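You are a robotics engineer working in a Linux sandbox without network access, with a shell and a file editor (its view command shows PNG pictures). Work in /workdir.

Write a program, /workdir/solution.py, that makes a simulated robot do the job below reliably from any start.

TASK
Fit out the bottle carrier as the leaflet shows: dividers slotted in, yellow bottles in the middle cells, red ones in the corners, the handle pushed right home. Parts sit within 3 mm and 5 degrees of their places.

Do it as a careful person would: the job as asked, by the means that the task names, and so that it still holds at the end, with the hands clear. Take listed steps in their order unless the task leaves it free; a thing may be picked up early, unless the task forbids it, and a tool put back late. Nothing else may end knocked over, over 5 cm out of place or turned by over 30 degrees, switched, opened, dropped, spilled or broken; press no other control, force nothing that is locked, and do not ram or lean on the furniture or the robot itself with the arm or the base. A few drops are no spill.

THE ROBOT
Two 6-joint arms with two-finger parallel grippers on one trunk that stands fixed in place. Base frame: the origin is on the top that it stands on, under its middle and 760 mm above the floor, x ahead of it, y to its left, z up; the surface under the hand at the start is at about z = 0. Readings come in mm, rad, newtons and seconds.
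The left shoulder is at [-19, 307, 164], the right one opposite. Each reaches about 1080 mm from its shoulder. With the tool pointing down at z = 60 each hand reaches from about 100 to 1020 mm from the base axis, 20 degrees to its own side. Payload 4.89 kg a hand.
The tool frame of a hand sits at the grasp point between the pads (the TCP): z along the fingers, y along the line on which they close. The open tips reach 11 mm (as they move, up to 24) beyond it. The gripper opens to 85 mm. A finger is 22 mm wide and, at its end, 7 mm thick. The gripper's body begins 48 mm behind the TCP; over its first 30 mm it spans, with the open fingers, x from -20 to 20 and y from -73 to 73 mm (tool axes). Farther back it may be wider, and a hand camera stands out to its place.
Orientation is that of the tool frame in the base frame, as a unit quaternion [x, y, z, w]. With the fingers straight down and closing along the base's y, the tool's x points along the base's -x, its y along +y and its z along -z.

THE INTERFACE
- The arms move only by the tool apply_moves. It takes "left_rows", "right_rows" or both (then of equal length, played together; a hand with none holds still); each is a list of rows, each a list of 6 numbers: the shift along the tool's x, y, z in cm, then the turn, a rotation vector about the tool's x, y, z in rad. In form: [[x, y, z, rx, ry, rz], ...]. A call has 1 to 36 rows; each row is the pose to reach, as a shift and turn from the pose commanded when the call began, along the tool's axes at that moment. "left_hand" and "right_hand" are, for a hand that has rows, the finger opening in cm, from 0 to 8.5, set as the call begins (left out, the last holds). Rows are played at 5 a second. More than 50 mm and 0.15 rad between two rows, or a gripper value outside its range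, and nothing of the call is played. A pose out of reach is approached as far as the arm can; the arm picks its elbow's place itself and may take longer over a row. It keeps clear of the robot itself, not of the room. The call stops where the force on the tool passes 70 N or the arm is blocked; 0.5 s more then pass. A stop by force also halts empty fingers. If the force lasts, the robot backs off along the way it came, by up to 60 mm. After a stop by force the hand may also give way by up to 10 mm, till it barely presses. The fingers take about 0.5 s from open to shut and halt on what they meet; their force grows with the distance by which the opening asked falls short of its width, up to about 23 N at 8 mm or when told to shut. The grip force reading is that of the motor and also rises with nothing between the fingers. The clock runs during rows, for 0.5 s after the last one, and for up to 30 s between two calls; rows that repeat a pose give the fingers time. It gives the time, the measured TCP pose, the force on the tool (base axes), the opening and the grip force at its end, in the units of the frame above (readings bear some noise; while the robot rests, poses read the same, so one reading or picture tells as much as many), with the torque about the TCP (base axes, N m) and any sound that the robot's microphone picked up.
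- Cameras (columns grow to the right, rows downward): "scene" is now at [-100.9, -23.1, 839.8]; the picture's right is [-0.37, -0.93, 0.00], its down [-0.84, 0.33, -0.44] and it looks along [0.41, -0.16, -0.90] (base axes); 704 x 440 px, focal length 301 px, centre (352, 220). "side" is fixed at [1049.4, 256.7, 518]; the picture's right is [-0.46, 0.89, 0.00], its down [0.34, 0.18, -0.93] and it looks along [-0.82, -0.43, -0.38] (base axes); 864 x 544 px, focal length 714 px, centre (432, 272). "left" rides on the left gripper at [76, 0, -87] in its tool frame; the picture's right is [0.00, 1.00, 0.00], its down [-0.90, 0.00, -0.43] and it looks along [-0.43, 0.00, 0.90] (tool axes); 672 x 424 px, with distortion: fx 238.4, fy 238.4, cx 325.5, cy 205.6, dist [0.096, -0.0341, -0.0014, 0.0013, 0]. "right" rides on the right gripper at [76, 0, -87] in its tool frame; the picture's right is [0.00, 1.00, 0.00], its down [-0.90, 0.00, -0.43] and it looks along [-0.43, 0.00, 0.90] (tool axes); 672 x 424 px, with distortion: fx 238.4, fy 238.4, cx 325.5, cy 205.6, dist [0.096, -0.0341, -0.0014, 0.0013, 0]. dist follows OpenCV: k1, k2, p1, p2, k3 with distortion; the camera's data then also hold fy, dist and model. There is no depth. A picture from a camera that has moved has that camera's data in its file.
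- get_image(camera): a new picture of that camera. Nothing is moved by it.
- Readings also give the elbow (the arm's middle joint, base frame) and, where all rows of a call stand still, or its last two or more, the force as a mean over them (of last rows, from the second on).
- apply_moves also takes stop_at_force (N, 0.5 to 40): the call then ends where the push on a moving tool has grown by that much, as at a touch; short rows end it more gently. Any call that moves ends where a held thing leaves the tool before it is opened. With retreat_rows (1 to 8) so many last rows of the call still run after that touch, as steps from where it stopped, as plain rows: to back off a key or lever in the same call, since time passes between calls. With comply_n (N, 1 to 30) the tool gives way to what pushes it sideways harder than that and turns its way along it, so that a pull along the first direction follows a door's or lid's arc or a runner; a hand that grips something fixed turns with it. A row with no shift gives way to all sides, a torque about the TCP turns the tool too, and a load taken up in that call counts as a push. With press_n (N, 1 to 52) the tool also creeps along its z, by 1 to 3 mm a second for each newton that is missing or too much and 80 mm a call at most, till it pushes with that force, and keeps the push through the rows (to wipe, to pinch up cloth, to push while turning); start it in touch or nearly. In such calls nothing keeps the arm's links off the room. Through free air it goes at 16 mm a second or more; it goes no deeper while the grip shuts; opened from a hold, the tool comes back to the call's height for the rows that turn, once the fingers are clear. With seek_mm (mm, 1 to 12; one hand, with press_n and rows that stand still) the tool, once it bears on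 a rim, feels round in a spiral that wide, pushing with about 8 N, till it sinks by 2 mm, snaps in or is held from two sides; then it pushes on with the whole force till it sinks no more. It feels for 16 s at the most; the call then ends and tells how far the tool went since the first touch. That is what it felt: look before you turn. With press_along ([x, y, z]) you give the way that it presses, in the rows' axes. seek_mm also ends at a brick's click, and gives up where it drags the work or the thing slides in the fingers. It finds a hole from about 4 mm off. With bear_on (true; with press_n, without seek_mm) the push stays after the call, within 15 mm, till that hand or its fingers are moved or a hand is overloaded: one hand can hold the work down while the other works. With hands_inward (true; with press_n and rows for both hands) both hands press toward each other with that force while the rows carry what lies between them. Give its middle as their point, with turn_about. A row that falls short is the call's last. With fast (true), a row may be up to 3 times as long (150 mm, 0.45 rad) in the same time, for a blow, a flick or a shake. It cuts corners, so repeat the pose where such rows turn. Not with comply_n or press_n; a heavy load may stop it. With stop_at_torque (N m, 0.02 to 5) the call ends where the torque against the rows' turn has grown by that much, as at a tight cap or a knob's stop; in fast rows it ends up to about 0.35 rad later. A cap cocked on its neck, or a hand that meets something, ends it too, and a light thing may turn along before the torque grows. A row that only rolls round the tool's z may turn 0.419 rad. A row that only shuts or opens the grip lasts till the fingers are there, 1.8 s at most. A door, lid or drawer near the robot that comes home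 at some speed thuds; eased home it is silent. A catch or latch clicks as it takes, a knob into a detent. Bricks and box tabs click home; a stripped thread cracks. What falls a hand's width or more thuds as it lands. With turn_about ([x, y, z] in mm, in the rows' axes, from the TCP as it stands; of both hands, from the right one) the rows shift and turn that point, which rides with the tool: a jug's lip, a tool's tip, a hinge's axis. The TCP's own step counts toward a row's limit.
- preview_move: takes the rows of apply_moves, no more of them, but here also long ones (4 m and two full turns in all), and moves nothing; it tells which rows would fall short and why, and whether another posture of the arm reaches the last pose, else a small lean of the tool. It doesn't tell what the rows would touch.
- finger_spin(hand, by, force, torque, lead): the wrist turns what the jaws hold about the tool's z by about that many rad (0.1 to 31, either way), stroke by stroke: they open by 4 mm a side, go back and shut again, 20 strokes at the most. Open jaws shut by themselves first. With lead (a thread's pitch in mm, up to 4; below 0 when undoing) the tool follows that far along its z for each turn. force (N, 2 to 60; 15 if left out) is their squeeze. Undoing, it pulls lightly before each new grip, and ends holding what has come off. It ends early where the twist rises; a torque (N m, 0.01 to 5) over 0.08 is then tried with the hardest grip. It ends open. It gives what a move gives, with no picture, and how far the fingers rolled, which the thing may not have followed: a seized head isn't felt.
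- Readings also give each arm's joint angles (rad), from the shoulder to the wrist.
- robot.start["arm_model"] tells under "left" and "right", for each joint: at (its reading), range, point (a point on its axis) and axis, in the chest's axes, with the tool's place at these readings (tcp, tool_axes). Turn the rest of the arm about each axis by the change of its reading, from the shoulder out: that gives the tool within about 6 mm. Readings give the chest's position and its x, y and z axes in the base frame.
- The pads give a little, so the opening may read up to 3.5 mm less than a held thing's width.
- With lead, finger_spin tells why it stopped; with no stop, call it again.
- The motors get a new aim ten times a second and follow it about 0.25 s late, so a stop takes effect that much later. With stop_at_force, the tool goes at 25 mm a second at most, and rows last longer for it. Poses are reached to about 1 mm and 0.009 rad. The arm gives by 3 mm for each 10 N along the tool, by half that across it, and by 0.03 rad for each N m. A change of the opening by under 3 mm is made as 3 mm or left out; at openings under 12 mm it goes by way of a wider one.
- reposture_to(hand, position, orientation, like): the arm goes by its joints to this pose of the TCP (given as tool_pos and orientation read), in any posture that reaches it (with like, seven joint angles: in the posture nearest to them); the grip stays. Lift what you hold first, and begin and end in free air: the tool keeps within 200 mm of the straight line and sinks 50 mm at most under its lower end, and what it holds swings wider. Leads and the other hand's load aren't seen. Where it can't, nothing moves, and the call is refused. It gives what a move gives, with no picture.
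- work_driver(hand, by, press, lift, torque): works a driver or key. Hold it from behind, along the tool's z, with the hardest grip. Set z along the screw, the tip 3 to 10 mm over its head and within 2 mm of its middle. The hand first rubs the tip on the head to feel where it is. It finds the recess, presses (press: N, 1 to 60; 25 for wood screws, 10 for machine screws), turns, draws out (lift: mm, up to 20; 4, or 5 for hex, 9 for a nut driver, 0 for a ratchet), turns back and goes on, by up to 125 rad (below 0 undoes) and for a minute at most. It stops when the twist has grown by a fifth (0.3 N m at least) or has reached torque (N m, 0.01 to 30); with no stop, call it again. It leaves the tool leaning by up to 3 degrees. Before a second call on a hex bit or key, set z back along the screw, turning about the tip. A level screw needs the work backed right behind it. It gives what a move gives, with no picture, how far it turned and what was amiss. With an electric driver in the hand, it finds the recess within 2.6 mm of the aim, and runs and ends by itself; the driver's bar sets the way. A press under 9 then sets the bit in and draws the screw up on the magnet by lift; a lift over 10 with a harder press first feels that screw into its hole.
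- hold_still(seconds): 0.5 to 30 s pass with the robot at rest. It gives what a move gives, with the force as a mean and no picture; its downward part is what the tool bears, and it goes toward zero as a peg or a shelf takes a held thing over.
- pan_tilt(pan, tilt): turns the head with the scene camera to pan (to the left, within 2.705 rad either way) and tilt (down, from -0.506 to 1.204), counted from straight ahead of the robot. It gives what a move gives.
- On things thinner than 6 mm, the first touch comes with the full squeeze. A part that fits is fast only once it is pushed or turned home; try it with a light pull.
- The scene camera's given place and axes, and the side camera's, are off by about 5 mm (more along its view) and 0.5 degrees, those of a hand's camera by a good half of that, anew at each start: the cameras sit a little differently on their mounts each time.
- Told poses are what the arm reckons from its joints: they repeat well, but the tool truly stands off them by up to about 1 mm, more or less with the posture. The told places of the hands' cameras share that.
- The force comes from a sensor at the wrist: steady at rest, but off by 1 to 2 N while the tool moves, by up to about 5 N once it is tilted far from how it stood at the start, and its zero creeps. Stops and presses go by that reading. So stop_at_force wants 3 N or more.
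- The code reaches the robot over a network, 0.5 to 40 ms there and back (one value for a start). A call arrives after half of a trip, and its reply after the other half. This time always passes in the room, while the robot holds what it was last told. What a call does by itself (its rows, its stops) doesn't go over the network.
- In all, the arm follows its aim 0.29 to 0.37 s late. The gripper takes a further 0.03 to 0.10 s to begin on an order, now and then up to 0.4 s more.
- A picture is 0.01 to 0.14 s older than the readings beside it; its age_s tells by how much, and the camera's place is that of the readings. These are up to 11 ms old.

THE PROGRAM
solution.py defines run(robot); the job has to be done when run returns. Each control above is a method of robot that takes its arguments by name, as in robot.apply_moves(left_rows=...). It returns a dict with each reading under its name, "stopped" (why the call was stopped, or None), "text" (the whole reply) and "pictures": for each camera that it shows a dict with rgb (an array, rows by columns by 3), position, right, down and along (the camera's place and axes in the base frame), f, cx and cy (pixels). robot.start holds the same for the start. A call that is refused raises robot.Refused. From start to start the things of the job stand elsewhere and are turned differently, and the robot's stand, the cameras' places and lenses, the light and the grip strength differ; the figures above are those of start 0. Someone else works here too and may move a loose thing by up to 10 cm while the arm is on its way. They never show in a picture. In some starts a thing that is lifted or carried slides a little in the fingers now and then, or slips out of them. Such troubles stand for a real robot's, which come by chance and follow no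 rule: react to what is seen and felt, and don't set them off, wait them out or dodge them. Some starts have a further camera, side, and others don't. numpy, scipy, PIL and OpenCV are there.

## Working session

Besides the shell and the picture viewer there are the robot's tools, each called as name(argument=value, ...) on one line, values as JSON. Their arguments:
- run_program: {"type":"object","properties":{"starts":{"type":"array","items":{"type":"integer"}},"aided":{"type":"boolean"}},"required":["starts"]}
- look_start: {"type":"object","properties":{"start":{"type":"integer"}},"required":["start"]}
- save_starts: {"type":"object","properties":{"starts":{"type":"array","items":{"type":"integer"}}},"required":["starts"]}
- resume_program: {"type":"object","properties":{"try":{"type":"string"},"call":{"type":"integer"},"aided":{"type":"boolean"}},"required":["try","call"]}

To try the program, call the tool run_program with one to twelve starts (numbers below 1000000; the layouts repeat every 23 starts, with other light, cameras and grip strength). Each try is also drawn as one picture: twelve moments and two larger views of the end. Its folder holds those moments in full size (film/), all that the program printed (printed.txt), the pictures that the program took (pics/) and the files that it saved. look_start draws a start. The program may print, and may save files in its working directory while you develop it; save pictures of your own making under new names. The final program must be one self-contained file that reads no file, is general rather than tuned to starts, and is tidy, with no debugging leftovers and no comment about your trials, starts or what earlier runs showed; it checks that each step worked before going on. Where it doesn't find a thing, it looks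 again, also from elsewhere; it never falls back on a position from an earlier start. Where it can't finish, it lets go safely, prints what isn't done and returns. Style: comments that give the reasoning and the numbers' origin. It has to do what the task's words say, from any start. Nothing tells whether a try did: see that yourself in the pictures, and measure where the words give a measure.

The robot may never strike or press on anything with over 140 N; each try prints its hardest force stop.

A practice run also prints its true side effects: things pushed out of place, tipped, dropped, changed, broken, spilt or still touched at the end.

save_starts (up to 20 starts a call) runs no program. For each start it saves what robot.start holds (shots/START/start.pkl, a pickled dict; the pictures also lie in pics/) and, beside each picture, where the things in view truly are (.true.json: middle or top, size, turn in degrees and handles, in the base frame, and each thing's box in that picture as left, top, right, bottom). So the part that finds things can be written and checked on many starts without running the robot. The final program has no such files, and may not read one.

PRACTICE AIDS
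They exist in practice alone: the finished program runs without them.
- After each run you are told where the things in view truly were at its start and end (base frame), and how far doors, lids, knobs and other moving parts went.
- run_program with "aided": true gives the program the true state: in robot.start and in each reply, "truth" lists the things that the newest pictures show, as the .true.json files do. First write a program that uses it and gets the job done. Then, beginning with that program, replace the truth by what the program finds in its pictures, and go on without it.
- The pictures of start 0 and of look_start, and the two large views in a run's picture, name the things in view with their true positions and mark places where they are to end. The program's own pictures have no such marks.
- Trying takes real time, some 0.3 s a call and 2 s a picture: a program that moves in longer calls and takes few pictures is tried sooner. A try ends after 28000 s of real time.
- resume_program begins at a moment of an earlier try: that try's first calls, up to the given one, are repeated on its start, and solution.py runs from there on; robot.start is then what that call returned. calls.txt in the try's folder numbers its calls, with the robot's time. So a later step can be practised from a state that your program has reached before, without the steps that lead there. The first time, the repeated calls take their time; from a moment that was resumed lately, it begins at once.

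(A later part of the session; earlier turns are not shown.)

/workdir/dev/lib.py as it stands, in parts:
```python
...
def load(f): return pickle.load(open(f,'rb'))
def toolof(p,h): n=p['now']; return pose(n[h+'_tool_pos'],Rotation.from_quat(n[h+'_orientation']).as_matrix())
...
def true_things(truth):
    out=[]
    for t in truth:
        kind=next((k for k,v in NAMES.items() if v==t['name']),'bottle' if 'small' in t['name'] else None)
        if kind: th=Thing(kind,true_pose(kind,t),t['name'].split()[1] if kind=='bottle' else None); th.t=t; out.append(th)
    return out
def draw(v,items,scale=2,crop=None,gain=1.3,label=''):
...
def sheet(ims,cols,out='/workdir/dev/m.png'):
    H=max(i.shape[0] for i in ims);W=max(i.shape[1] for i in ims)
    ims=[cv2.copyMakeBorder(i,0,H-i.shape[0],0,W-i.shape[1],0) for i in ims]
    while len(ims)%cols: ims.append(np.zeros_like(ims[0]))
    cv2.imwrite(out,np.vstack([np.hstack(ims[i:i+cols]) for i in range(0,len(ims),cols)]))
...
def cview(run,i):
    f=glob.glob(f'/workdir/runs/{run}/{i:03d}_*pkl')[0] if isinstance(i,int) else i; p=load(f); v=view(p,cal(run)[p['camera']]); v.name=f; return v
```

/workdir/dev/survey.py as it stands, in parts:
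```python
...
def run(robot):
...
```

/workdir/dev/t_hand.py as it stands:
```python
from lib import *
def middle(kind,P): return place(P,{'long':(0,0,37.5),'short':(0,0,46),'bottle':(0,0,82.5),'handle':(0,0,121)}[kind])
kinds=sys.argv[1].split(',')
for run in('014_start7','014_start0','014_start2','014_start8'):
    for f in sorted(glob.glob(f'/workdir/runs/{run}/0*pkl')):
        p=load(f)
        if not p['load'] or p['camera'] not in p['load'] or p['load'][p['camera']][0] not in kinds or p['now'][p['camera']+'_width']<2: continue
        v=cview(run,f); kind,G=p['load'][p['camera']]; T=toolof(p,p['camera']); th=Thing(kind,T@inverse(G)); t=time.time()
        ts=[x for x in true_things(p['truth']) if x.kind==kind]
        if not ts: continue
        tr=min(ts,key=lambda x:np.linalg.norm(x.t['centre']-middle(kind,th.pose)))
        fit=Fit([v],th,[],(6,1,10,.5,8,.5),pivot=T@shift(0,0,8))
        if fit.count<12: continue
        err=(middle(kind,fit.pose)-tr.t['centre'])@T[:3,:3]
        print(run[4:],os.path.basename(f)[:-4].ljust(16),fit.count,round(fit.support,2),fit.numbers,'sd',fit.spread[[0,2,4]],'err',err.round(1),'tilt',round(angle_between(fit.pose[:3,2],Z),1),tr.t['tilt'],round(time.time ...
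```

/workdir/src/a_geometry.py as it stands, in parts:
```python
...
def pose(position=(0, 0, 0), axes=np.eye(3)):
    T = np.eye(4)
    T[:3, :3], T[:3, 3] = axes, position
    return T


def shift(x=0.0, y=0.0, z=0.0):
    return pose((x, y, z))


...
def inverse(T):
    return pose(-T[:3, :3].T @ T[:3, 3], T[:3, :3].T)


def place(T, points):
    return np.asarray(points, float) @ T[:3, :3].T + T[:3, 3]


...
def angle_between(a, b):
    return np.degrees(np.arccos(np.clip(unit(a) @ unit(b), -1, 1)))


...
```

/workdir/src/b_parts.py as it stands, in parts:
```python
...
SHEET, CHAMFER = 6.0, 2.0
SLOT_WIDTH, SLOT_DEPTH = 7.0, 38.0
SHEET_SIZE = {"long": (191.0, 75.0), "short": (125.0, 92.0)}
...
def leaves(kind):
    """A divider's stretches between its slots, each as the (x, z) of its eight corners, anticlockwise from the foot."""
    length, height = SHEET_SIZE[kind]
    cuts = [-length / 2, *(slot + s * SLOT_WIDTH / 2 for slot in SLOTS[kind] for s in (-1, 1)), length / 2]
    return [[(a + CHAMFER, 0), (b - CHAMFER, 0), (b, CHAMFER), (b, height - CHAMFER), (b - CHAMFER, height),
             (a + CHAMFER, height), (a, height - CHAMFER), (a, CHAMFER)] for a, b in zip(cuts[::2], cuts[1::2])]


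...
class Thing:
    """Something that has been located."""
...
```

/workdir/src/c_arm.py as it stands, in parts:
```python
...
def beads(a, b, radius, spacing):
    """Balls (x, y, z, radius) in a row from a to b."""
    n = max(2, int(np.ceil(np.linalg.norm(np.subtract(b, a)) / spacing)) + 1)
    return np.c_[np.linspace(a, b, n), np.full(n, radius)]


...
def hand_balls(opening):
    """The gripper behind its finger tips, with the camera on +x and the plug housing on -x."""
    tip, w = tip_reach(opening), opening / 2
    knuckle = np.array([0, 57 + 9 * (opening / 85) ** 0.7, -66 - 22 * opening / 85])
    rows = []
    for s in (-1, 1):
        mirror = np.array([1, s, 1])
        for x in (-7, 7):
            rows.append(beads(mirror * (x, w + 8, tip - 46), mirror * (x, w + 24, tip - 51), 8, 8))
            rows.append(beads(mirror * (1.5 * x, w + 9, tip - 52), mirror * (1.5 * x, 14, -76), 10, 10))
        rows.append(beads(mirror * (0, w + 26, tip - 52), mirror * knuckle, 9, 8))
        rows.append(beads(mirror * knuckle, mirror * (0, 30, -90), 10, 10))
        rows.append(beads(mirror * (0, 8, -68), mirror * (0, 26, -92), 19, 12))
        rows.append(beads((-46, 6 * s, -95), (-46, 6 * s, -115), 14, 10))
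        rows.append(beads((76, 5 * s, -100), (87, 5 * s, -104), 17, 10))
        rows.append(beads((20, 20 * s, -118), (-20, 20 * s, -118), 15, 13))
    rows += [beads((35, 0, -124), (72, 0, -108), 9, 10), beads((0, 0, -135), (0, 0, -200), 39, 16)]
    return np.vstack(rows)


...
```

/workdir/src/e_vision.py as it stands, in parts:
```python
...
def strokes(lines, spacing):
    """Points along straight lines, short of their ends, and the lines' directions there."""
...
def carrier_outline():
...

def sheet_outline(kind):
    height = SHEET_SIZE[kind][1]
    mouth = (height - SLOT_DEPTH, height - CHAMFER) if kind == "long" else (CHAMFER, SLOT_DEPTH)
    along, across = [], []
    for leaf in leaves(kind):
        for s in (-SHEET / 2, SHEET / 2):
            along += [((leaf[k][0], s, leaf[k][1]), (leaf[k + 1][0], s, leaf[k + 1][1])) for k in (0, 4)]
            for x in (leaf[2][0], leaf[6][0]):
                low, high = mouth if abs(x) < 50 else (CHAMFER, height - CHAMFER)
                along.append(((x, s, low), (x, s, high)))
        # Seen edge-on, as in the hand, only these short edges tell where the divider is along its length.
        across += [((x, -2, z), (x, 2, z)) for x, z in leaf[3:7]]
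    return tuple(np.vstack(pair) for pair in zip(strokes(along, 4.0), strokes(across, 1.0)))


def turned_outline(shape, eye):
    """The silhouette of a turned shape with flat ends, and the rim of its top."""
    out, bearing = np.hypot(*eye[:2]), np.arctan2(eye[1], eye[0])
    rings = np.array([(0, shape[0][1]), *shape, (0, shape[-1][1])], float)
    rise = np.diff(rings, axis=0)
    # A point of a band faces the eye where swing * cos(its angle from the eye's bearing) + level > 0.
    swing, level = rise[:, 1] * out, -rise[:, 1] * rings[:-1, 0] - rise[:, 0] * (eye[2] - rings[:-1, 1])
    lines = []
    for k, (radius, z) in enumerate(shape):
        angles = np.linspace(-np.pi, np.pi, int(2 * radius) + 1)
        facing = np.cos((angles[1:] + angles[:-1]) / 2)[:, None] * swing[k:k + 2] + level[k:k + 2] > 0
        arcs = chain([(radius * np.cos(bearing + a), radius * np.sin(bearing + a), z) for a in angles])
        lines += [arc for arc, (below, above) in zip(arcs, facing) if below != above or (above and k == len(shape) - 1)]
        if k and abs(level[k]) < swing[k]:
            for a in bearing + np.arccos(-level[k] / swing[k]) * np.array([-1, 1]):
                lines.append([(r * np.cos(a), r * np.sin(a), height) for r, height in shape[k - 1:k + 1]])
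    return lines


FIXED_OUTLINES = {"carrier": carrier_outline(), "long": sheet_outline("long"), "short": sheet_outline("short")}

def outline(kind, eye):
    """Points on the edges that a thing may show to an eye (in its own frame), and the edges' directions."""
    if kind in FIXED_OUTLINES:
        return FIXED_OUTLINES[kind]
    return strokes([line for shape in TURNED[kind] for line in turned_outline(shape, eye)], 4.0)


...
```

View /workdir/dev/m.png

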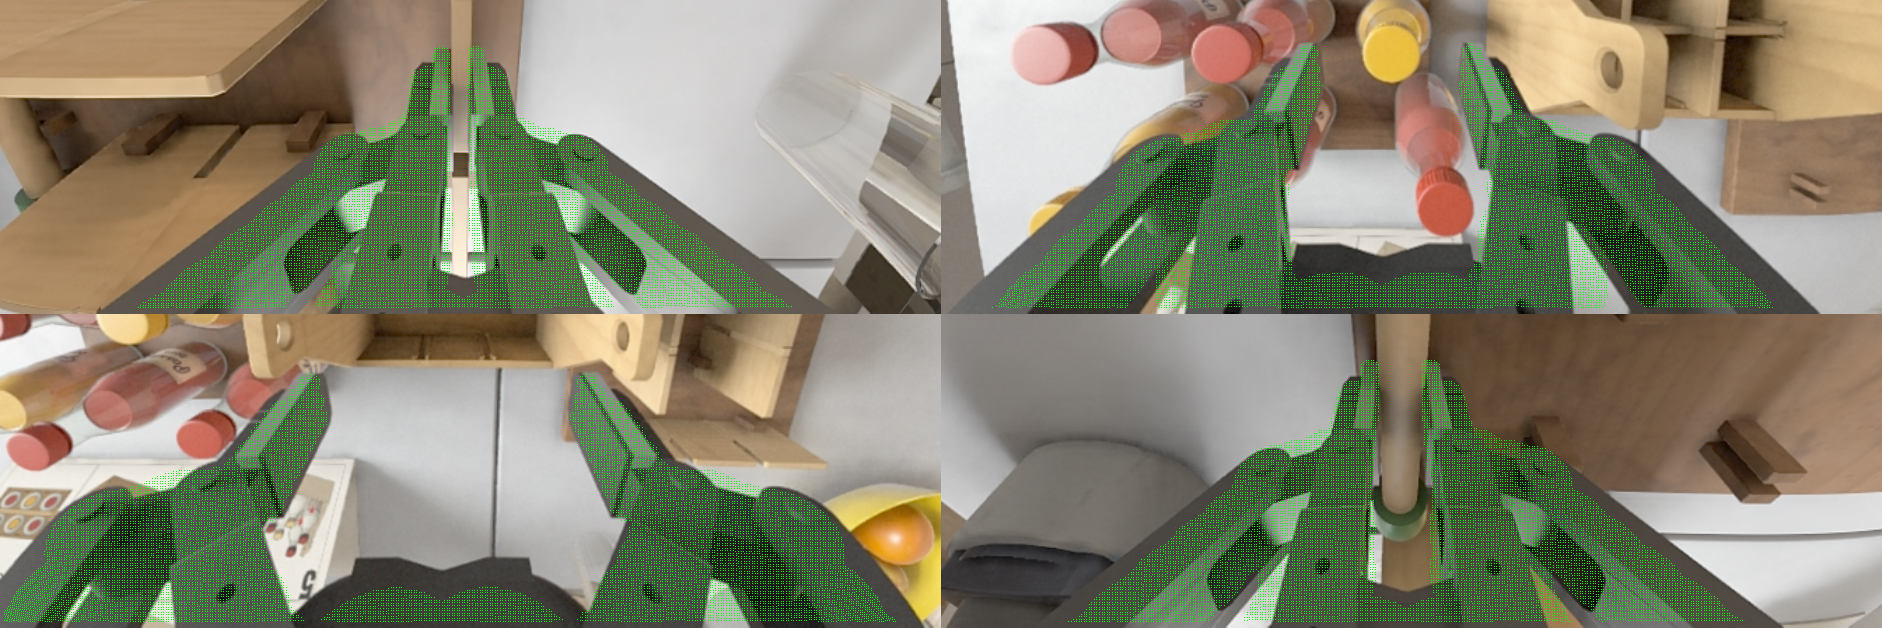

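```bash
cd /workdir; python - <<'E'
s=open('src/c_arm.py').read()
s=s.replace("""            rows.append(beads(mirror * (1.5 * x, w + 9, tip - 52), mirror * (1.5 * x, 14, -76), 10, 10))
        rows.append(beads(mirror * (0, w + 26, tip - 52), mirror * knuckle, 9, 8))
""","""            rows.append(beads(mirror * (1.5 * x, w + 9, tip - 52), mirror * (1.5 * x, 14, -76), 10, 10))
            rows.append(beads(mirror * (x, w + 26, tip - 52), mirror * knuckle + (x, 0, 0), 8, 9))
            rows.append(beads(mirror * (1.8 * x, 4, -62), mirror * (1.8 * x, 14, -62), 9, 10))
""")
open('src/c_arm.py','w').write(s)
s=open('src/e_vision.py').read()
a=s.index('def sheet_outline'); b=s.index('def turned_outline')
s=s[:a]+'''def sheet_outline(kind, eye):
    height = SHEET_SIZE[kind][1]
    slot = (height - SLOT_DEPTH, height - CHAMFER) if kind == "long" else (CHAMFER, SLOT_DEPTH)
    along, across = [], []
    for leaf in leaves(kind):
        along += [(leaf[0], leaf[1]), (leaf[4], leaf[5])]
        for foot, brow in ((leaf[3], leaf[4]), (leaf[6], leaf[5])):     # the two chamfers at the leaf's top
            at_slot = abs(foot[0]) < 50
            along.append([(foot[0], z) for z in (slot if at_slot else (CHAMFER, height - CHAMFER))])
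            beyond = np.sign(foot[0] - brow[0]) * (eye[0] - foot[0])
            if at_slot and kind == "short":     # the web above its slot leaves a dark groove beside each leaf
                across += [brow, (foot[0], height)]
            elif beyond < height - eye[2]:      # the chamfer faces away from the eye
                across.append(brow)
            else:
                across += [foot, brow] if at_slot and beyond > 0 else [foot]
    # Seen edge-on, as in the hand, only the short edges across its top tell where a divider is along its length
    # and how it is pitched. The long ones are then thinned out, or their slight bias would outvote these.
    lengthwise = strokes([[(x, s * SHEET / 2, z) for x, z in line] for line in along for s in (-1, 1)], 25 if abs(eye[1]) < 8 else 4)
    crosswise = strokes([((x, -1.8, z), (x, 1.8, z)) for x, z in across], 0.6 if abs(eye[1]) < 8 else 1.2)
    return np.vstack([lengthwise[0], crosswise[0]]), np.vstack([lengthwise[1], crosswise[1]])


'''+s[b:]
s=s.replace('''FIXED_OUTLINES = {"carrier": carrier_outline(), "long": sheet_outline("long"), "short": sheet_outline("short")}''','CARRIER_OUTLINE = carrier_outline()')
s=s.replace('''    if kind in FIXED_OUTLINES:
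        return FIXED_OUTLINES[kind]
''','''    if kind == "carrier":
        return CARRIER_OUTLINE
    if kind in SHEET_SIZE:
        return sheet_outline(kind, eye)
''')
open('src/e_vision.py','w').write(s)
E
cd dev; python t_hand.py long,short | cut -c1-150
```

```text
start7 012_long_shut    53 0.77 [-0.48  0.39  0.12 -0.01 -0.11  0.1 ] sd [0.78 0.95 1.2 ] err [-0.6  0.6 -0. ] tilt 0.2 0 0.08
start7 013_long_lift    52 0.78 [-0.78  0.17  0.01 -0.01 -0.2   0.07] sd [0.75 0.91 1.15] err [-0.4 -0.  -0.2] tilt 0.3 0 0.08
start7 014_long_hover   51 0.71 [-1.36 -0.02  0.24 -0.   -0.29  0.  ] sd [0.72 0.88 1.12] err [-1.6 -0.3  0.2] tilt 0.2 0 0.08
start7 015_long_low     51 0.78 [-0.32 -0.02 -0.58 -0.01  1.09  0.04] sd [0.69 0.82 1.04] err [ 0.6 -0.2 -1.3] tilt 1.2 0 0.08
start7 016_long_in      52 0.68 [ 1.2   0.13 -1.84 -0.01 -0.19  0.13] sd [0.76 0.99 1.32] err [ 0.8  0.4 -1.7] tilt 0.2 0 0.08
start7 019_short_shut   43 0.91 [ 0.25 -0.28 -0.69  0.03 -0.16 -0.05] sd [0.18 0.23 0.3 ] err [ 0.1 -0.1 -0.7] tilt 0.2 0 0.08
start7 020_short_lift   44 0.88 [ 0.12 -0.17 -0.63  0.03 -0.16 -0.04] sd [0.19 0.24 0.31] err [ 0.2 -0.1 -0.5] tilt 0.1 0 0.08
start7 021_short_hover  44 0.88 [ 0.17 -0.15 -0.56  0.01 -0.17 -0.02] sd [0.19 0.24 0.31] err [ 0.7 -0.7 -0.8] tilt 0.3 0 0.08
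start7 022_short_low    44 0.9 [-0.62 -0.1   0.18  0.01  0.63 -0.02] sd [0.18 0.23 0.29] err [ 0.4 -0.4  0.3] tilt 0.5 0 0.08
start7 023_short_in     43 0.76 [-0.08 -0.24  0.09  0.03  1.11 -0.05] sd [0.19 0.23 0.31] err [ 0.7 -0.5  0.1] tilt 1.0 0 0.07
start7 026_short_shut   44 0.74 [ 0.09 -0.2   0.36  0.03 -0.95 -0.04] sd [0.19 0.24 0.32] err [-0.5 -0.3  0.2] tilt 0.7 0 0.07
start7 027_short_lift   44 0.78 [ 0.82 -0.22 -0.09  0.04 -0.09 -0.06] sd [0.19 0.23 0.32] err [ 0.4 -0.1 -1. ] tilt 0.2 0 0.07
start7 028_short_hover  44 0.8 [ 0.56 -0.14 -0.15  0.02 -0.09 -0.03] sd [0.19 0.23 0.31] err [ 0.6  0.1 -0.6] tilt 0.2 0 0.08
start7 029_short_low    44 0.78 [ 0.19 -0.14 -0.17  0.02 -0.44 -0.02] sd [0.19 0.24 0.31] err [-0.4  0.3 -0.6] tilt 0.5 0 0.08
start7 030_short_in     44 0.89 [-0.43 -0.15  1.65  0.02 -0.07 -0.02] sd [0.18 0.24 0.3 ] err [-0.5 -0.7  1.2] tilt 0.1 0 0.07
start0 012_long_shut    44 0.58 [ 0.17  0.44  0.9   0.01 -0.64  0.08] sd [0.84 1.12 1.44] err [-0.4 -0.6  1. ] tilt 0.9 0 0.06
start0 013_long_lift    44 0.59 [ 0.01  0.45  0.67  0.01 -0.42  0.14] sd [0.81 1.07 1.35] err [-0.3 -0.4  0.9] tilt 0.6 0 0.06
start0 014_long_hover   44 0.81 [ 0.16  0.51  0.16  0.01 -0.03  0.11] sd [0.78 1.05 1.34] err [-0.4  0.2  0. ] tilt 0.1 0 0.06
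start0 015_long_low     47 0.92 [ 0.97  0.54  2.94  0.02 -0.71  0.05] sd [0.71 0.97 1.27] err [ 1.4  0.5 -1.3] tilt 0.7 2 0.06
start0 016_long_in      47 0.88 [ 0.61  0.49  3.57  0.02 -0.93  0.01] sd [0.74 0.99 1.28] err [ 1.   0.5 -0.1] tilt 1.1 1 0.06
start0 019_short_shut   45 0.87 [-0.39  0.01 -0.05  0.   -0.34  0.  ] sd [0.21 0.27 0.36] err [ 0.2 -0.3 -0.7] tilt 0.4 0 0.07
start0 020_short_lift   45 0.88 [-0.52 -0.07  0.02 -0.   -0.32  0.01] sd [0.2  0.26 0.34] err [ 0.2  0.6 -1. ] tilt 0.4 0 0.07
start0 021_short_hover  46 0.92 [-0.21  0.14  0.01 -0.01 -0.12  0.03] sd [0.2  0.26 0.33] err [ 0.5  0.3 -0.6] tilt 0.2 0 0.07
start0 022_short_low    45 0.5 [ 5.64 -0.11  5.09 -0.    7.24 -0.  ] sd [0.31 0.57 0.54] err [ 1.8 -0.5 22.7] tilt 7.4 3 0.07
start0 023_short_in     45 0.42 [-1.56 -0.03 -4.03  0.    0.14 -0.  ] sd [0.49 0.75 1.02] err [-16.1   0.7  23.6] tilt 0.3 4 0.07
start0 026_short_shut   45 0.84 [-1.11 -0.02  0.4   0.   -0.06  0.  ] sd [0.22 0.33 0.35] err [-0.9 -0.2  1. ] tilt 0.2 0 0.07
start0 027_short_lift   46 0.86 [-0.82  0.1   0.06 -0.    0.71  0.02] sd [0.22 0.32 0.35] err [0.3 0.6 1. ] tilt 0.9 0 0.07
start0 028_short_hover  45 0.94 [-0.05  0.24 -1.52 -0.01 -0.29  0.02] sd [0.2  0.24 0.32] err [-0.2  0.  -1.2] tilt 0.6 1 0.07
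start0 029_short_low    45 0.94 [ 0.06  0.21 -1.74 -0.   -0.21  0.01] sd [0.2  0.24 0.32] err [-0.2  0.4 -0.7] tilt 0.5 1 0.07
start0 030_short_in     45 0.95 [ 0.13  0.04 -1.78  0.01 -0.68 -0.01] sd [0.18 0.24 0.3 ] err [ 0.2  0.3 -0.2] tilt 0.7 1 0.07
start2 012_long_shut    45 0.85 [ 0.51  0.31 -0.28  0.01 -0.27  0.02] sd [0.72 0.95 1.22] err [ 0.3  0.7 -0.1] tilt 0.3 0 0.07
start2 013_long_lift    44 0.82 [ 0.64  0.27  0.14  0.01 -0.42  0.04] sd [0.71 0.93 1.2 ] err [ 0.3  0.4 -0. ] tilt 0.4 0 0.07
start2 014_long_hover   45 0.7 [ 0.38  0.39  0.52  0.01 -0.53  0.08] sd [0.81 1.05 1.32] err [0.  0.  0.3] tilt 0.5 0 0.07
start2 015_long_low     44 0.78 [ 0.52  0.26  0.18  0.01 -0.79  0.03] sd [0.78 1.02 1.28] err [0.1 1.  0.2] tilt 1.0 0 0.06
start2 016_long_in      44 0.84 [ 0.56  0.2   0.46  0.01 -0.63  0.01] sd [0.73 0.96 1.23] err [0.  0.6 0.5] tilt 0.6 0 0.06
start2 019_short_shut   44 0.86 [ 0.08  0.05 -0.17 -0.   -1.1   0.01] sd [0.21 0.27 0.37] err [-1.6  0.1 -0.8] tilt 1.0 0 0.07
start2 020_short_lift   44 0.87 [ 0.44 -0.03 -0.93  0.01 -0.22 -0.01] sd [0.21 0.26 0.36] err [ 0.4  0.4 -0.9] tilt 0.3 0 0.08
start2 021_short_hover  44 0.89 [ 0.36  0.11 -1.    0.01 -0.12 -0.01] sd [0.21 0.25 0.34] err [ 0.3 -0.  -1. ] tilt 0.4 0 0.07
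start2 022_short_low    44 0.86 [ 0.34  0.12 -0.53  0.01 -0.1  -0.01] sd [0.21 0.26 0.36] err [-0.3 -0.1 -0.7] tilt 0.4 0 0.08
start2 023_short_in     43 0.93 [ 0.85  0.22 -1.87 -0.   -0.68  0.01] sd [0.21 0.25 0.34] err [ 0.3 -0.1 -2. ] tilt 0.8 0 0.07
start2 026_short_shut   46 0.73 [-0.43  0.03  1.67 -0.01  0.13  0.01] sd [0.27 0.44 0.41] err [-0.5  0.2  1.2] tilt 0.3 0 0.07
start2 027_short_lift   46 0.77 [ 0.12  0.06  1.27 -0.    1.02  0.  ] sd [0.26 0.42 0.41] err [0.1 0.1 0.4] tilt 1.1 0 0.07
start2 028_short_hover  44 0.87 [ 0.75  0.13 -0.2   0.01  0.08 -0.02] sd [0.21 0.25 0.34] err [-0.2  0.3 -0.8] tilt 0.2 0 0.07
start2 029_short_low    46 0.8 [ 0.76  0.21 -0.09 -0.01 -0.09  0.02] sd [0.21 0.27 0.36] err [-0.4 -0.3 -0.5] tilt 0.3 0 0.08
start2 030_short_in     44 0.86 [-0.32  0.13 -0.62  0.01  3.1  -0.02] sd [0.2  0.26 0.34] err [-0.3 -0.2 -0.6] tilt 3.1 3 0.07
start8 012_long_shut    47 0.8 [-0.89  0.23  0.14 -0.    0.02  0.05] sd [0.79 1.02 1.28] err [-0.6  0.8  0.1] tilt 0.2 0 0.08
start8 019_long_shut    45 0.7 [-0.33  0.49  0.43  0.01 -0.42  0.11] sd [0.84 1.1  1.45] err [-0.7  0.3  0.1] tilt 0.6 0 0.08
start8 020_long_lift    45 0.66 [-0.66  0.53  0.84  0.01 -0.5   0.12] sd [0.86 1.09 1.4 ] err [-0.7  0.2  0.3] tilt 0.2 1 0.07
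start8 021_long_hover   47 0.67 [-0.15  0.45  0.45 -0.    0.1   0.13] sd [0.84 1.09 1.42] err [-0.1  0.8 -0.7] tilt 0.2 0 0.07
start8 022_long_low     50 0.69 [-0.17  0.37  0.56 -0.    0.16  0.08] sd [0.79 1.02 1.28] err [0.3 0.3 0.1] tilt 0.3 0 0.09
start8 023_long_in      46 0.62 [-0.14  0.39  0.7   0.   -0.03  0.1 ] sd [0.96 1.21 1.39] err [0.2 0.6 0.2] tilt 0.1 0 0.08
start8 026_short_shut   44 0.81 [ 0.38  0.15 -1.11 -0.02 -0.05  0.04] sd [0.21 0.27 0.37] err [-0.1  0.3 -1.1] tilt 0.3 0 0.08
start8 027_short_lift   44 0.84 [ 0.12  0.2  -0.94 -0.02 -0.03  0.03] sd [0.21 0.25 0.35] err [ 0.3  0.4 -0.8] tilt 0.1 0 0.07
start8 028_short_hover  44 0.79 [ 0.06  0.26 -0.67 -0.02  0.22  0.03] sd [0.21 0.27 0.36] err [-0.2  0.3 -0.2] tilt 0.2 0 0.07
start8 029_short_low    44 0.83 [ 0.35  0.2  -0.7  -0.01  0.05  0.02] sd [0.21 0.26 0.36] err [ 0.   0.2 -0.4] tilt 0.2 0 0.07
start8 030_short_in     44 0.75 [-0.69  0.21  1.12 -0.02  0.23  0.03] sd [0.21 0.29 0.38] err [-0.6 -0.   1.4] tilt 0.2 0 0.07
start8 033_short_shut   44 0.73 [-0.43  0.22 -0.22 -0.03 -1.04  0.05] sd [0.23 0.32 0.46] err [-1.5 -0.1 -0.6] tilt 1.1 0 0.07
start8 034_short_lift   44 0.83 [-0.36  0.17 -0.88 -0.03  0.04  0.05] sd [0.2  0.25 0.33] err [-0.3 -0.  -0.8] tilt 0.2 0 0.07
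start8 035_short_hover  45 0.84 [-1.33  0.22  3.02 -0.01 -1.3   0.02] sd [0.22 0.28 0.35] err [0.3 0.1 0. ] tilt 1.1 1 0.07
start8 036_short_low    45 0.84 [-1.71  0.18  3.67 -0.01 -2.35  0.01] sd [0.22 0.29 0.38] err [-1.   0.1 -0.5] tilt 2.1 1 0.08
start8 037_short_in     44 0.8 [-1.79  0.2   4.57 -0.02 -0.48  0.04] sd [0.22 0.3  0.36] err [-0.2  0.   1.1] tilt 0.3 1 0.07
```

```bash
cd /workdir/dev; python t_hand.py handle | cut -c1-150;  python t_hand.py bottle | grep -v '_lift\|_in ' | cut -c1-150 | awk 'NR%2==0'
```

```text
start7 075_h_shut       107 0.78 [-1.36  0.14 -0.91  0.05  0.11  0.32] sd [1.38 0.62 0.35] err [-0.8  0.7 -0.3] tilt 89.9 90 0.11
start7 076_h_lift       101 0.65 [-1.29 -0.69 -7.65 -0.06  5.25 -0.34] sd [1.43 0.73 0.32] err [ -1.   -0.6 -10.3] tilt 95.3 90 0.1
start7 077_h_before     108 0.7 [-1.83  0.08 -0.06  0.03  0.12  0.2 ] sd [1.34 0.62 0.37] err [-1.3  0.1  0.7] tilt 90.0 90 0.11
start7 079_h_half       107 0.69 [-2.64  0.27 -0.26  0.03  0.12  0.19] sd [1.33 0.63 0.35] err [-2.4  0.5 -0.3] tilt 90.3 90 0.1
start0 075_h_shut       79 0.2 [-0.65  0.1  -5.12  0.01 -1.84  0.06] sd [1.69 1.02 0.73] err [-1.6  2.7 -3.8] tilt 88.6 89 0.08
start0 076_h_lift       82 0.25 [-1.63 -0.55  3.14 -0.   -1.41 -0.06] sd [1.67 1.09 0.88] err [-2.6  2.   4. ] tilt 88.7 88 0.08
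start0 077_h_before     81 0.31 [-1.13 -0.41  4.33 -0.   -0.92 -0.05] sd [1.69 1.08 0.81] err [-2.1  2.2  4.8] tilt 89.1 88 0.08
start0 079_h_half       80 0.17 [-0.81 -0.07 -2.98 -0.   -1.72 -0.  ] sd [1.72 1.19 1.03] err [-1.6  1.7 -1.5] tilt 88.5 89 0.08
start0 080_end          80 0.24 [ 2.9   0.61 -1.47  0.04  8.34  0.2 ] sd [1.67 1.   0.55] err [ 1.   3.1 -6.2] tilt 107.1 100 0.08
start2 075_h_shut       87 0.31 [ 0.58 -0.74  2.76  0.01  5.   -0.03] sd [1.77 1.05 0.52] err [-0.1  0.9 -1.9] tilt 94.9 90 0.1
start2 076_h_lift       87 0.17 [ 0.96 -0.46  4.41  0.02  3.24  0.08] sd [1.82 1.21 0.75] err [0.5 1.2 1.5] tilt 93.2 90 0.11
start2 077_h_before     88 0.19 [ 0.48 -0.62 -0.04  0.03  5.86  0.07] sd [1.78 1.13 0.6 ] err [-0.2  1.1 -5.5] tilt 95.7 90 0.1
start2 079_h_half       83 0.15 [-0.28  0.35 -4.64  0.02 -3.59  0.16] sd [1.77 1.25 0.88] err [-0.7  1.9 -2.8] tilt 86.5 90 0.1
start8 091_h_shut       80 0.28 [-2.54  0.65 -4.24 -0.06  3.14  0.25] sd [1.59 1.11 0.93] err [-2.3 11.6 -9.5] tilt 92.6 95 0.07
start8 092_h_lift       98 0.19 [ 1.93 -0.5  11.16  0.06 -3.23 -0.18] sd [1.64 1.12 1.08] err [ 1.  10.   9.6] tilt 87.2 94 0.07
start8 093_h_before     92 0.16 [ 0.4   0.19  4.16  0.02  0.79 -0.08] sd [1.68 1.41 1.38] err [-4.9 11.  -4.8] tilt 90.6 91 0.07
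start8 095_h_half       92 0.17 [ 0.58 -0.12  3.44 -0.    1.17  0.02] sd [1.63 1.45 1.39] err [-4.5 10.3 -5.6] tilt 91.0 90 0.07
start8 096_end          90 0.26 [-0.86  0.53  2.28 -0.01  2.63  0.02] sd [1.61 0.98 0.92] err [-5.8 11.2 -7.1] tilt 79.3 73 0.08
start7 035_b_hover      79 0.68 [-0.84 -0.04  1.53  0.02 -0.21  0.01] sd [0.42 0.49 0.17] err [-0.6 -0.5  0.5] tilt 0.3 0 0.08
start7 040_b_shut       78 0.63 [-0.41 -0.02  1.36  0.01 -0.42  0.  ] sd [0.42 0.5  0.2 ] err [-0.8 -1.3  1.3] tilt 0.2 0 0.08
start7 043_b_low        79 0.64 [-0.49  0.16  1.44 -0.03 -0.3  -0.01] sd [0.42 0.5  0.16] err [-0.6 -0.1  0.5] tilt 0.5 1 0.08
start7 049_b_hover      78 0.65 [-0.94  0.28  1.02 -0.06 -0.24 -0.02] sd [0.44 0.55 0.17] err [ 0.  -0.6  1.6] tilt 0.5 0 0.08
start7 054_b_shut       77 0.63 [-0.33 -0.16  2.66 -0.01 -0.28 -0.  ] sd [0.44 0.51 0.19] err [-0.7 -0.8  2.1] tilt 0.1 0 0.08
start7 057_b_low        79 0.68 [-0.3   0.11  1.46 -0.   -0.05 -0.  ] sd [0.42 0.5  0.16] err [ 0.5 -0.7  0.3] tilt 0.2 0 0.08
start7 063_b_hover      77 0.74 [-0.9  -0.3   2.32  0.04 -0.25  0.02] sd [0.42 0.55 0.15] err [-1.2  0.6  0.7] tilt 0.3 0 0.09
start7 068_b_shut       76 0.68 [-0.49 -0.01  1.02  0.02 -0.63  0.01] sd [0.42 0.48 0.19] err [-0.7 -1.3  0.9] tilt 0.5 0 0.08
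start7 071_b_low        76 0.71 [-1.68 -0.49  1.87 -0.01 -0.03  0.  ] sd [0.46 0.59 0.16] err [-0.6  0.4  1.8] tilt 0.4 0 0.08
start0 035_b_hover      148 0.6 [-0.4  -0.01  3.9   0.03  0.03 -0.  ] sd [0.4  0.49 0.21] err [-0.9  0.3  0.2] tilt 0.2 0 0.14
start0 040_b_shut       80 0.73 [-0.75 -0.34  1.28  0.03 -0.03  0.01] sd [0.43 0.48 0.17] err [-1.1 -0.3 -0.1] tilt 0.3 0 0.08
start0 043_b_low        76 0.51 [-0.39  0.21  1.19 -0.1  -1.58 -0.04] sd [0.52 0.58 0.2 ] err [-2.1  0.6 -0.2] tilt 1.5 0 0.08
start0 049_b_hover      148 0.54 [-1.74  0.02  1.65 -0.06 -2.26 -0.  ] sd [0.45 0.51 0.18] err [-4.2  0.6  1.3] tilt 2.3 0 0.13
start0 054_b_shut       76 0.64 [-1.53 -0.26  1.34 -0.03 -0.09 -0.01] sd [0.47 0.53 0.17] err [-1.7 -0.4  1.2] tilt 0.1 0 0.08
start0 057_b_low        89 0.66 [-2.8  -0.13  0.41  0.06  6.13  0.02] sd [0.45 0.53 0.19] err [-1.5  0.   0.6] tilt 6.0 6 0.08
start0 063_b_hover      76 0.67 [-2.32 -0.03  0.96  0.    2.67  0.  ] sd [0.49 0.58 0.18] err [-0.2  0.5  0.2] tilt 2.8 3 0.08
start0 068_b_shut       75 0.65 [-0.39 -0.22  0.75 -0.03 -0.41 -0.01] sd [0.43 0.49 0.18] err [-1.2 -0.8  0.7] tilt 0.4 0 0.08
start0 071_b_low        78 0.74 [-1.71  0.02  0.06  0.02  2.82  0.01] sd [0.44 0.53 0.15] err [0.4 0.4 0.2] tilt 2.9 3 0.08
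start2 035_b_hover      78 0.57 [-2.19  0.08 -0.46  0.    1.25 -0.  ] sd [0.56 0.65 0.18] err [-1.7  0.4 -0. ] tilt 1.2 1 0.08
start2 040_b_shut       154 0.57 [-0.57 -0.3   0.15  0.09  0.2  -0.  ] sd [0.39 0.54 0.19] err [-0.1 -0.5  0.7] tilt 0.1 0 0.25
start2 043_b_low        152 0.64 [-0.92 -0.3   3.72  0.18  0.42 -0.  ] sd [0.41 0.55 0.18] err [-0.7 -1.   1.5] tilt 0.5 0 0.18
start2 049_b_hover      79 0.62 [ 0.41 -0.2   0.8   0.04 -0.53  0.02] sd [0.49 0.6  0.18] err [ 0.3 -0.5  0.4] tilt 0.8 1 0.08
start2 054_b_shut       82 0.55 [-1.51 -0.35  1.13  0.02 -0.14  0.01] sd [0.47 0.54 0.18] err [-1.9 -0.2  1.1] tilt 0.1 0 0.07
start2 057_b_low        81 0.66 [-0.28 -0.14  0.94  0.07  1.61  0.03] sd [0.49 0.57 0.17] err [ 0.1 -0.7  0.7] tilt 1.9 2 0.07
start2 063_b_hover      78 0.65 [-1.24  0.12  0.68  0.03 -0.21  0.01] sd [0.51 0.68 0.17] err [-1.5  0.6 -0.1] tilt 0.2 0 0.07
start2 068_b_shut       80 0.67 [-0.21 -0.44  0.51  0.09 -0.73  0.04] sd [0.44 0.53 0.17] err [-0.9 -0.5  0.4] tilt 0.3 0 0.08
start2 071_b_low        76 0.6 [-1.62  0.19  0.84 -0.05  1.78 -0.02] sd [0.51 0.62 0.18] err [-0.9  0.4 -0.1] tilt 1.7 1 0.08
start8 042_b_hover      80 0.73 [-0.56 -0.42  0.92  0.03 -0.12  0.02] sd [0.41 0.48 0.16] err [-0.7 -0.5 -0.2] tilt 0.3 0 0.07
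start8 047_b_shut       81 0.66 [-0.67 -0.32  1.06 -0.04 -0.28 -0.01] sd [0.41 0.48 0.17] err [-1.2 -0.7  1.1] tilt 0.2 0 0.07
start8 050_b_low        80 0.69 [-1.17 -0.28  1.72 -0.02  0.12 -0.  ] sd [0.42 0.51 0.16] err [-0.9  0.   0.5] tilt 0.2 0 0.08
start8 056_b_hover      76 0.67 [ 0.42 -0.07  1.23  0.    0.06  0.  ] sd [0.43 0.54 0.16] err [ 0.  -0.5  0.7] tilt 0.6 1 0.08
start8 061_b_shut       80 0.46 [-1.23 -0.43  1.67  0.    0.01  0.01] sd [0.54 0.61 0.19] err [-1.7 -0.6  1.9] tilt 0.2 0 0.09
start8 064_b_low        76 0.64 [ 0.27  0.08  1.29 -0.04  0.06 -0.02] sd [0.42 0.49 0.16] err [ 0.8 -0.3  1.4] tilt 0.0 0 0.08
start8 075_b_shut       78 0.64 [-1.49 -0.33  0.15  0.05 -0.26  0.02] sd [0.43 0.49 0.16] err [-0.5 -0.4  0.7] tilt 0.1 0 0.08
start8 078_b_low        75 0.62 [-1.85  0.16  0.1  -0.03 -0.25 -0.01] sd [0.46 0.58 0.16] err [-0.3  1.  -0.1] tilt 0.2 0 0.08
start8 084_b_hover      51 0.62 [-3.77  0.36  0.1   0.02 -7.33  0.01] sd [0.53 0.61 0.29] err [-26.3   1.1 -17.5] tilt 7.3 17 0.07
start8 086_b_lost       57 0.26 [-4.81 -0.08 -5.74 -0.01 -2.83 -0.  ] sd [0.66 0.75 0.41] err [-46.1   1.5 -17.9] tilt 3.0 39 0.07
```

```bash
cd /workdir/dev; cat > t_rod.py <<'E'
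from lib import *
ims=[]
for run in('014_start7','014_start0','014_start2','014_start8'):
    for f in sorted(glob.glob(f'/workdir/runs/{run}/0*h_*pkl')):
        p=load(f)
        if not p['load'] or p['camera']!='left': continue
        v=cview(run,f); kind,G=p['load']['left']; T=toolof(p,'left'); H=inverse(G); H[1,3]=0; th=Thing(kind,T@H)
        tr=[x for x in true_things(p['truth']) if x.kind==kind][0]
        fit=Fit([v],th,[],(6,1.5,10,0,8,1),pivot=T@shift(0,0,12))
        err=(place(fit.pose,(0,0,121))-tr.t['centre'])@T[:3,:3]
        print(run[4:],os.path.basename(f)[:-4].ljust(16),fit.count,round(fit.support,2),fit.numbers,'err',err.round(1),'tilt',round(angle_between(fit.pose[:3,2],Z),1),tr.t['tilt'])
        if 'lift' in f or 'before' in f: ims.append(draw(v,[(Thing(kind,fit.pose),[])],2.2,(275,0,385,400),label=f[-16:-4]))
sheet(ims,8)
E
python t_rod.py
```

```text
start7 075_h_shut       107 0.8 [-1.23  0.1  -0.97  0.06  0.36] err [-0.7  0.7 -0.4] tilt 89.8 90
start7 076_h_lift       101 0.69 [-1.26 -0.7  -7.8   5.51 -0.42] err [ -1.4  -0.6 -10.6] tilt 95.5 90
start7 077_h_before     108 0.7 [-1.85  0.07 -0.05  0.12  0.22] err [-1.3  0.1  0.7] tilt 90.0 90
start7 079_h_half       107 0.67 [-2.53  0.25 -0.26  0.08  0.22] err [-2.3  0.5 -0.3] tilt 90.3 90
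start0 075_h_shut       78 0.18 [-0.23 -0.31 -2.64  3.2   0.4 ] err [-1.9 10.5 -4.9] tilt 92.7 89
start0 076_h_lift       77 0.23 [ 1.2   0.48  2.14  1.23 -0.25] err [ 0.  10.9  1.1] tilt 91.0 88
start0 077_h_before     77 0.29 [ 1.76  0.64  2.27  2.79 -0.16] err [ 0.3 11.1  0.2] tilt 92.3 88
start0 079_h_half       77 0.19 [ 1.33  0.63  1.3   2.78 -0.21] err [ 0.  10.3 -0.4] tilt 92.6 89
start2 075_h_shut       82 0.12 [-2.45 -1.24 -9.56  7.   -0.69] err [ -3.8   4.1 -15.6] tilt 97.0 90
start2 076_h_lift       82 0.13 [-1.23 -0.95 -4.28  3.96 -0.49] err [-2.   4.4 -7.7] tilt 94.1 90
start2 077_h_before     82 0.1 [-0.79 -0.48 -3.66  4.21 -0.52] err [-1.5  4.9 -8. ] tilt 94.2 90
start2 079_h_half       77 0.16 [-2.66 -0.98 -7.82 -6.26 -0.59] err [-2.6  4.2 -4.1] tilt 84.1 90
start8 091_h_shut       56 0.07 [-0.31  0.14  0.12 -0.5   0.08] err [ -0.6 -15.5  -3. ] tilt 89.5 95
start8 092_h_lift       56 0.08 [-0.1   0.05 -0.16  0.19  0.  ] err [ -0.3 -15.8  -3.8] tilt 90.1 94
start8 093_h_before     53 0.08 [ 2.06 -0.83 -5.43  2.68 -0.26] err [ -3.2 -16.6 -15.5] tilt 92.4 91
start8 095_h_half       54 0.08 [ 1.76 -0.7  -4.48  2.04 -0.19] err [ -3.4 -16.9 -14. ] tilt 91.8 90
```

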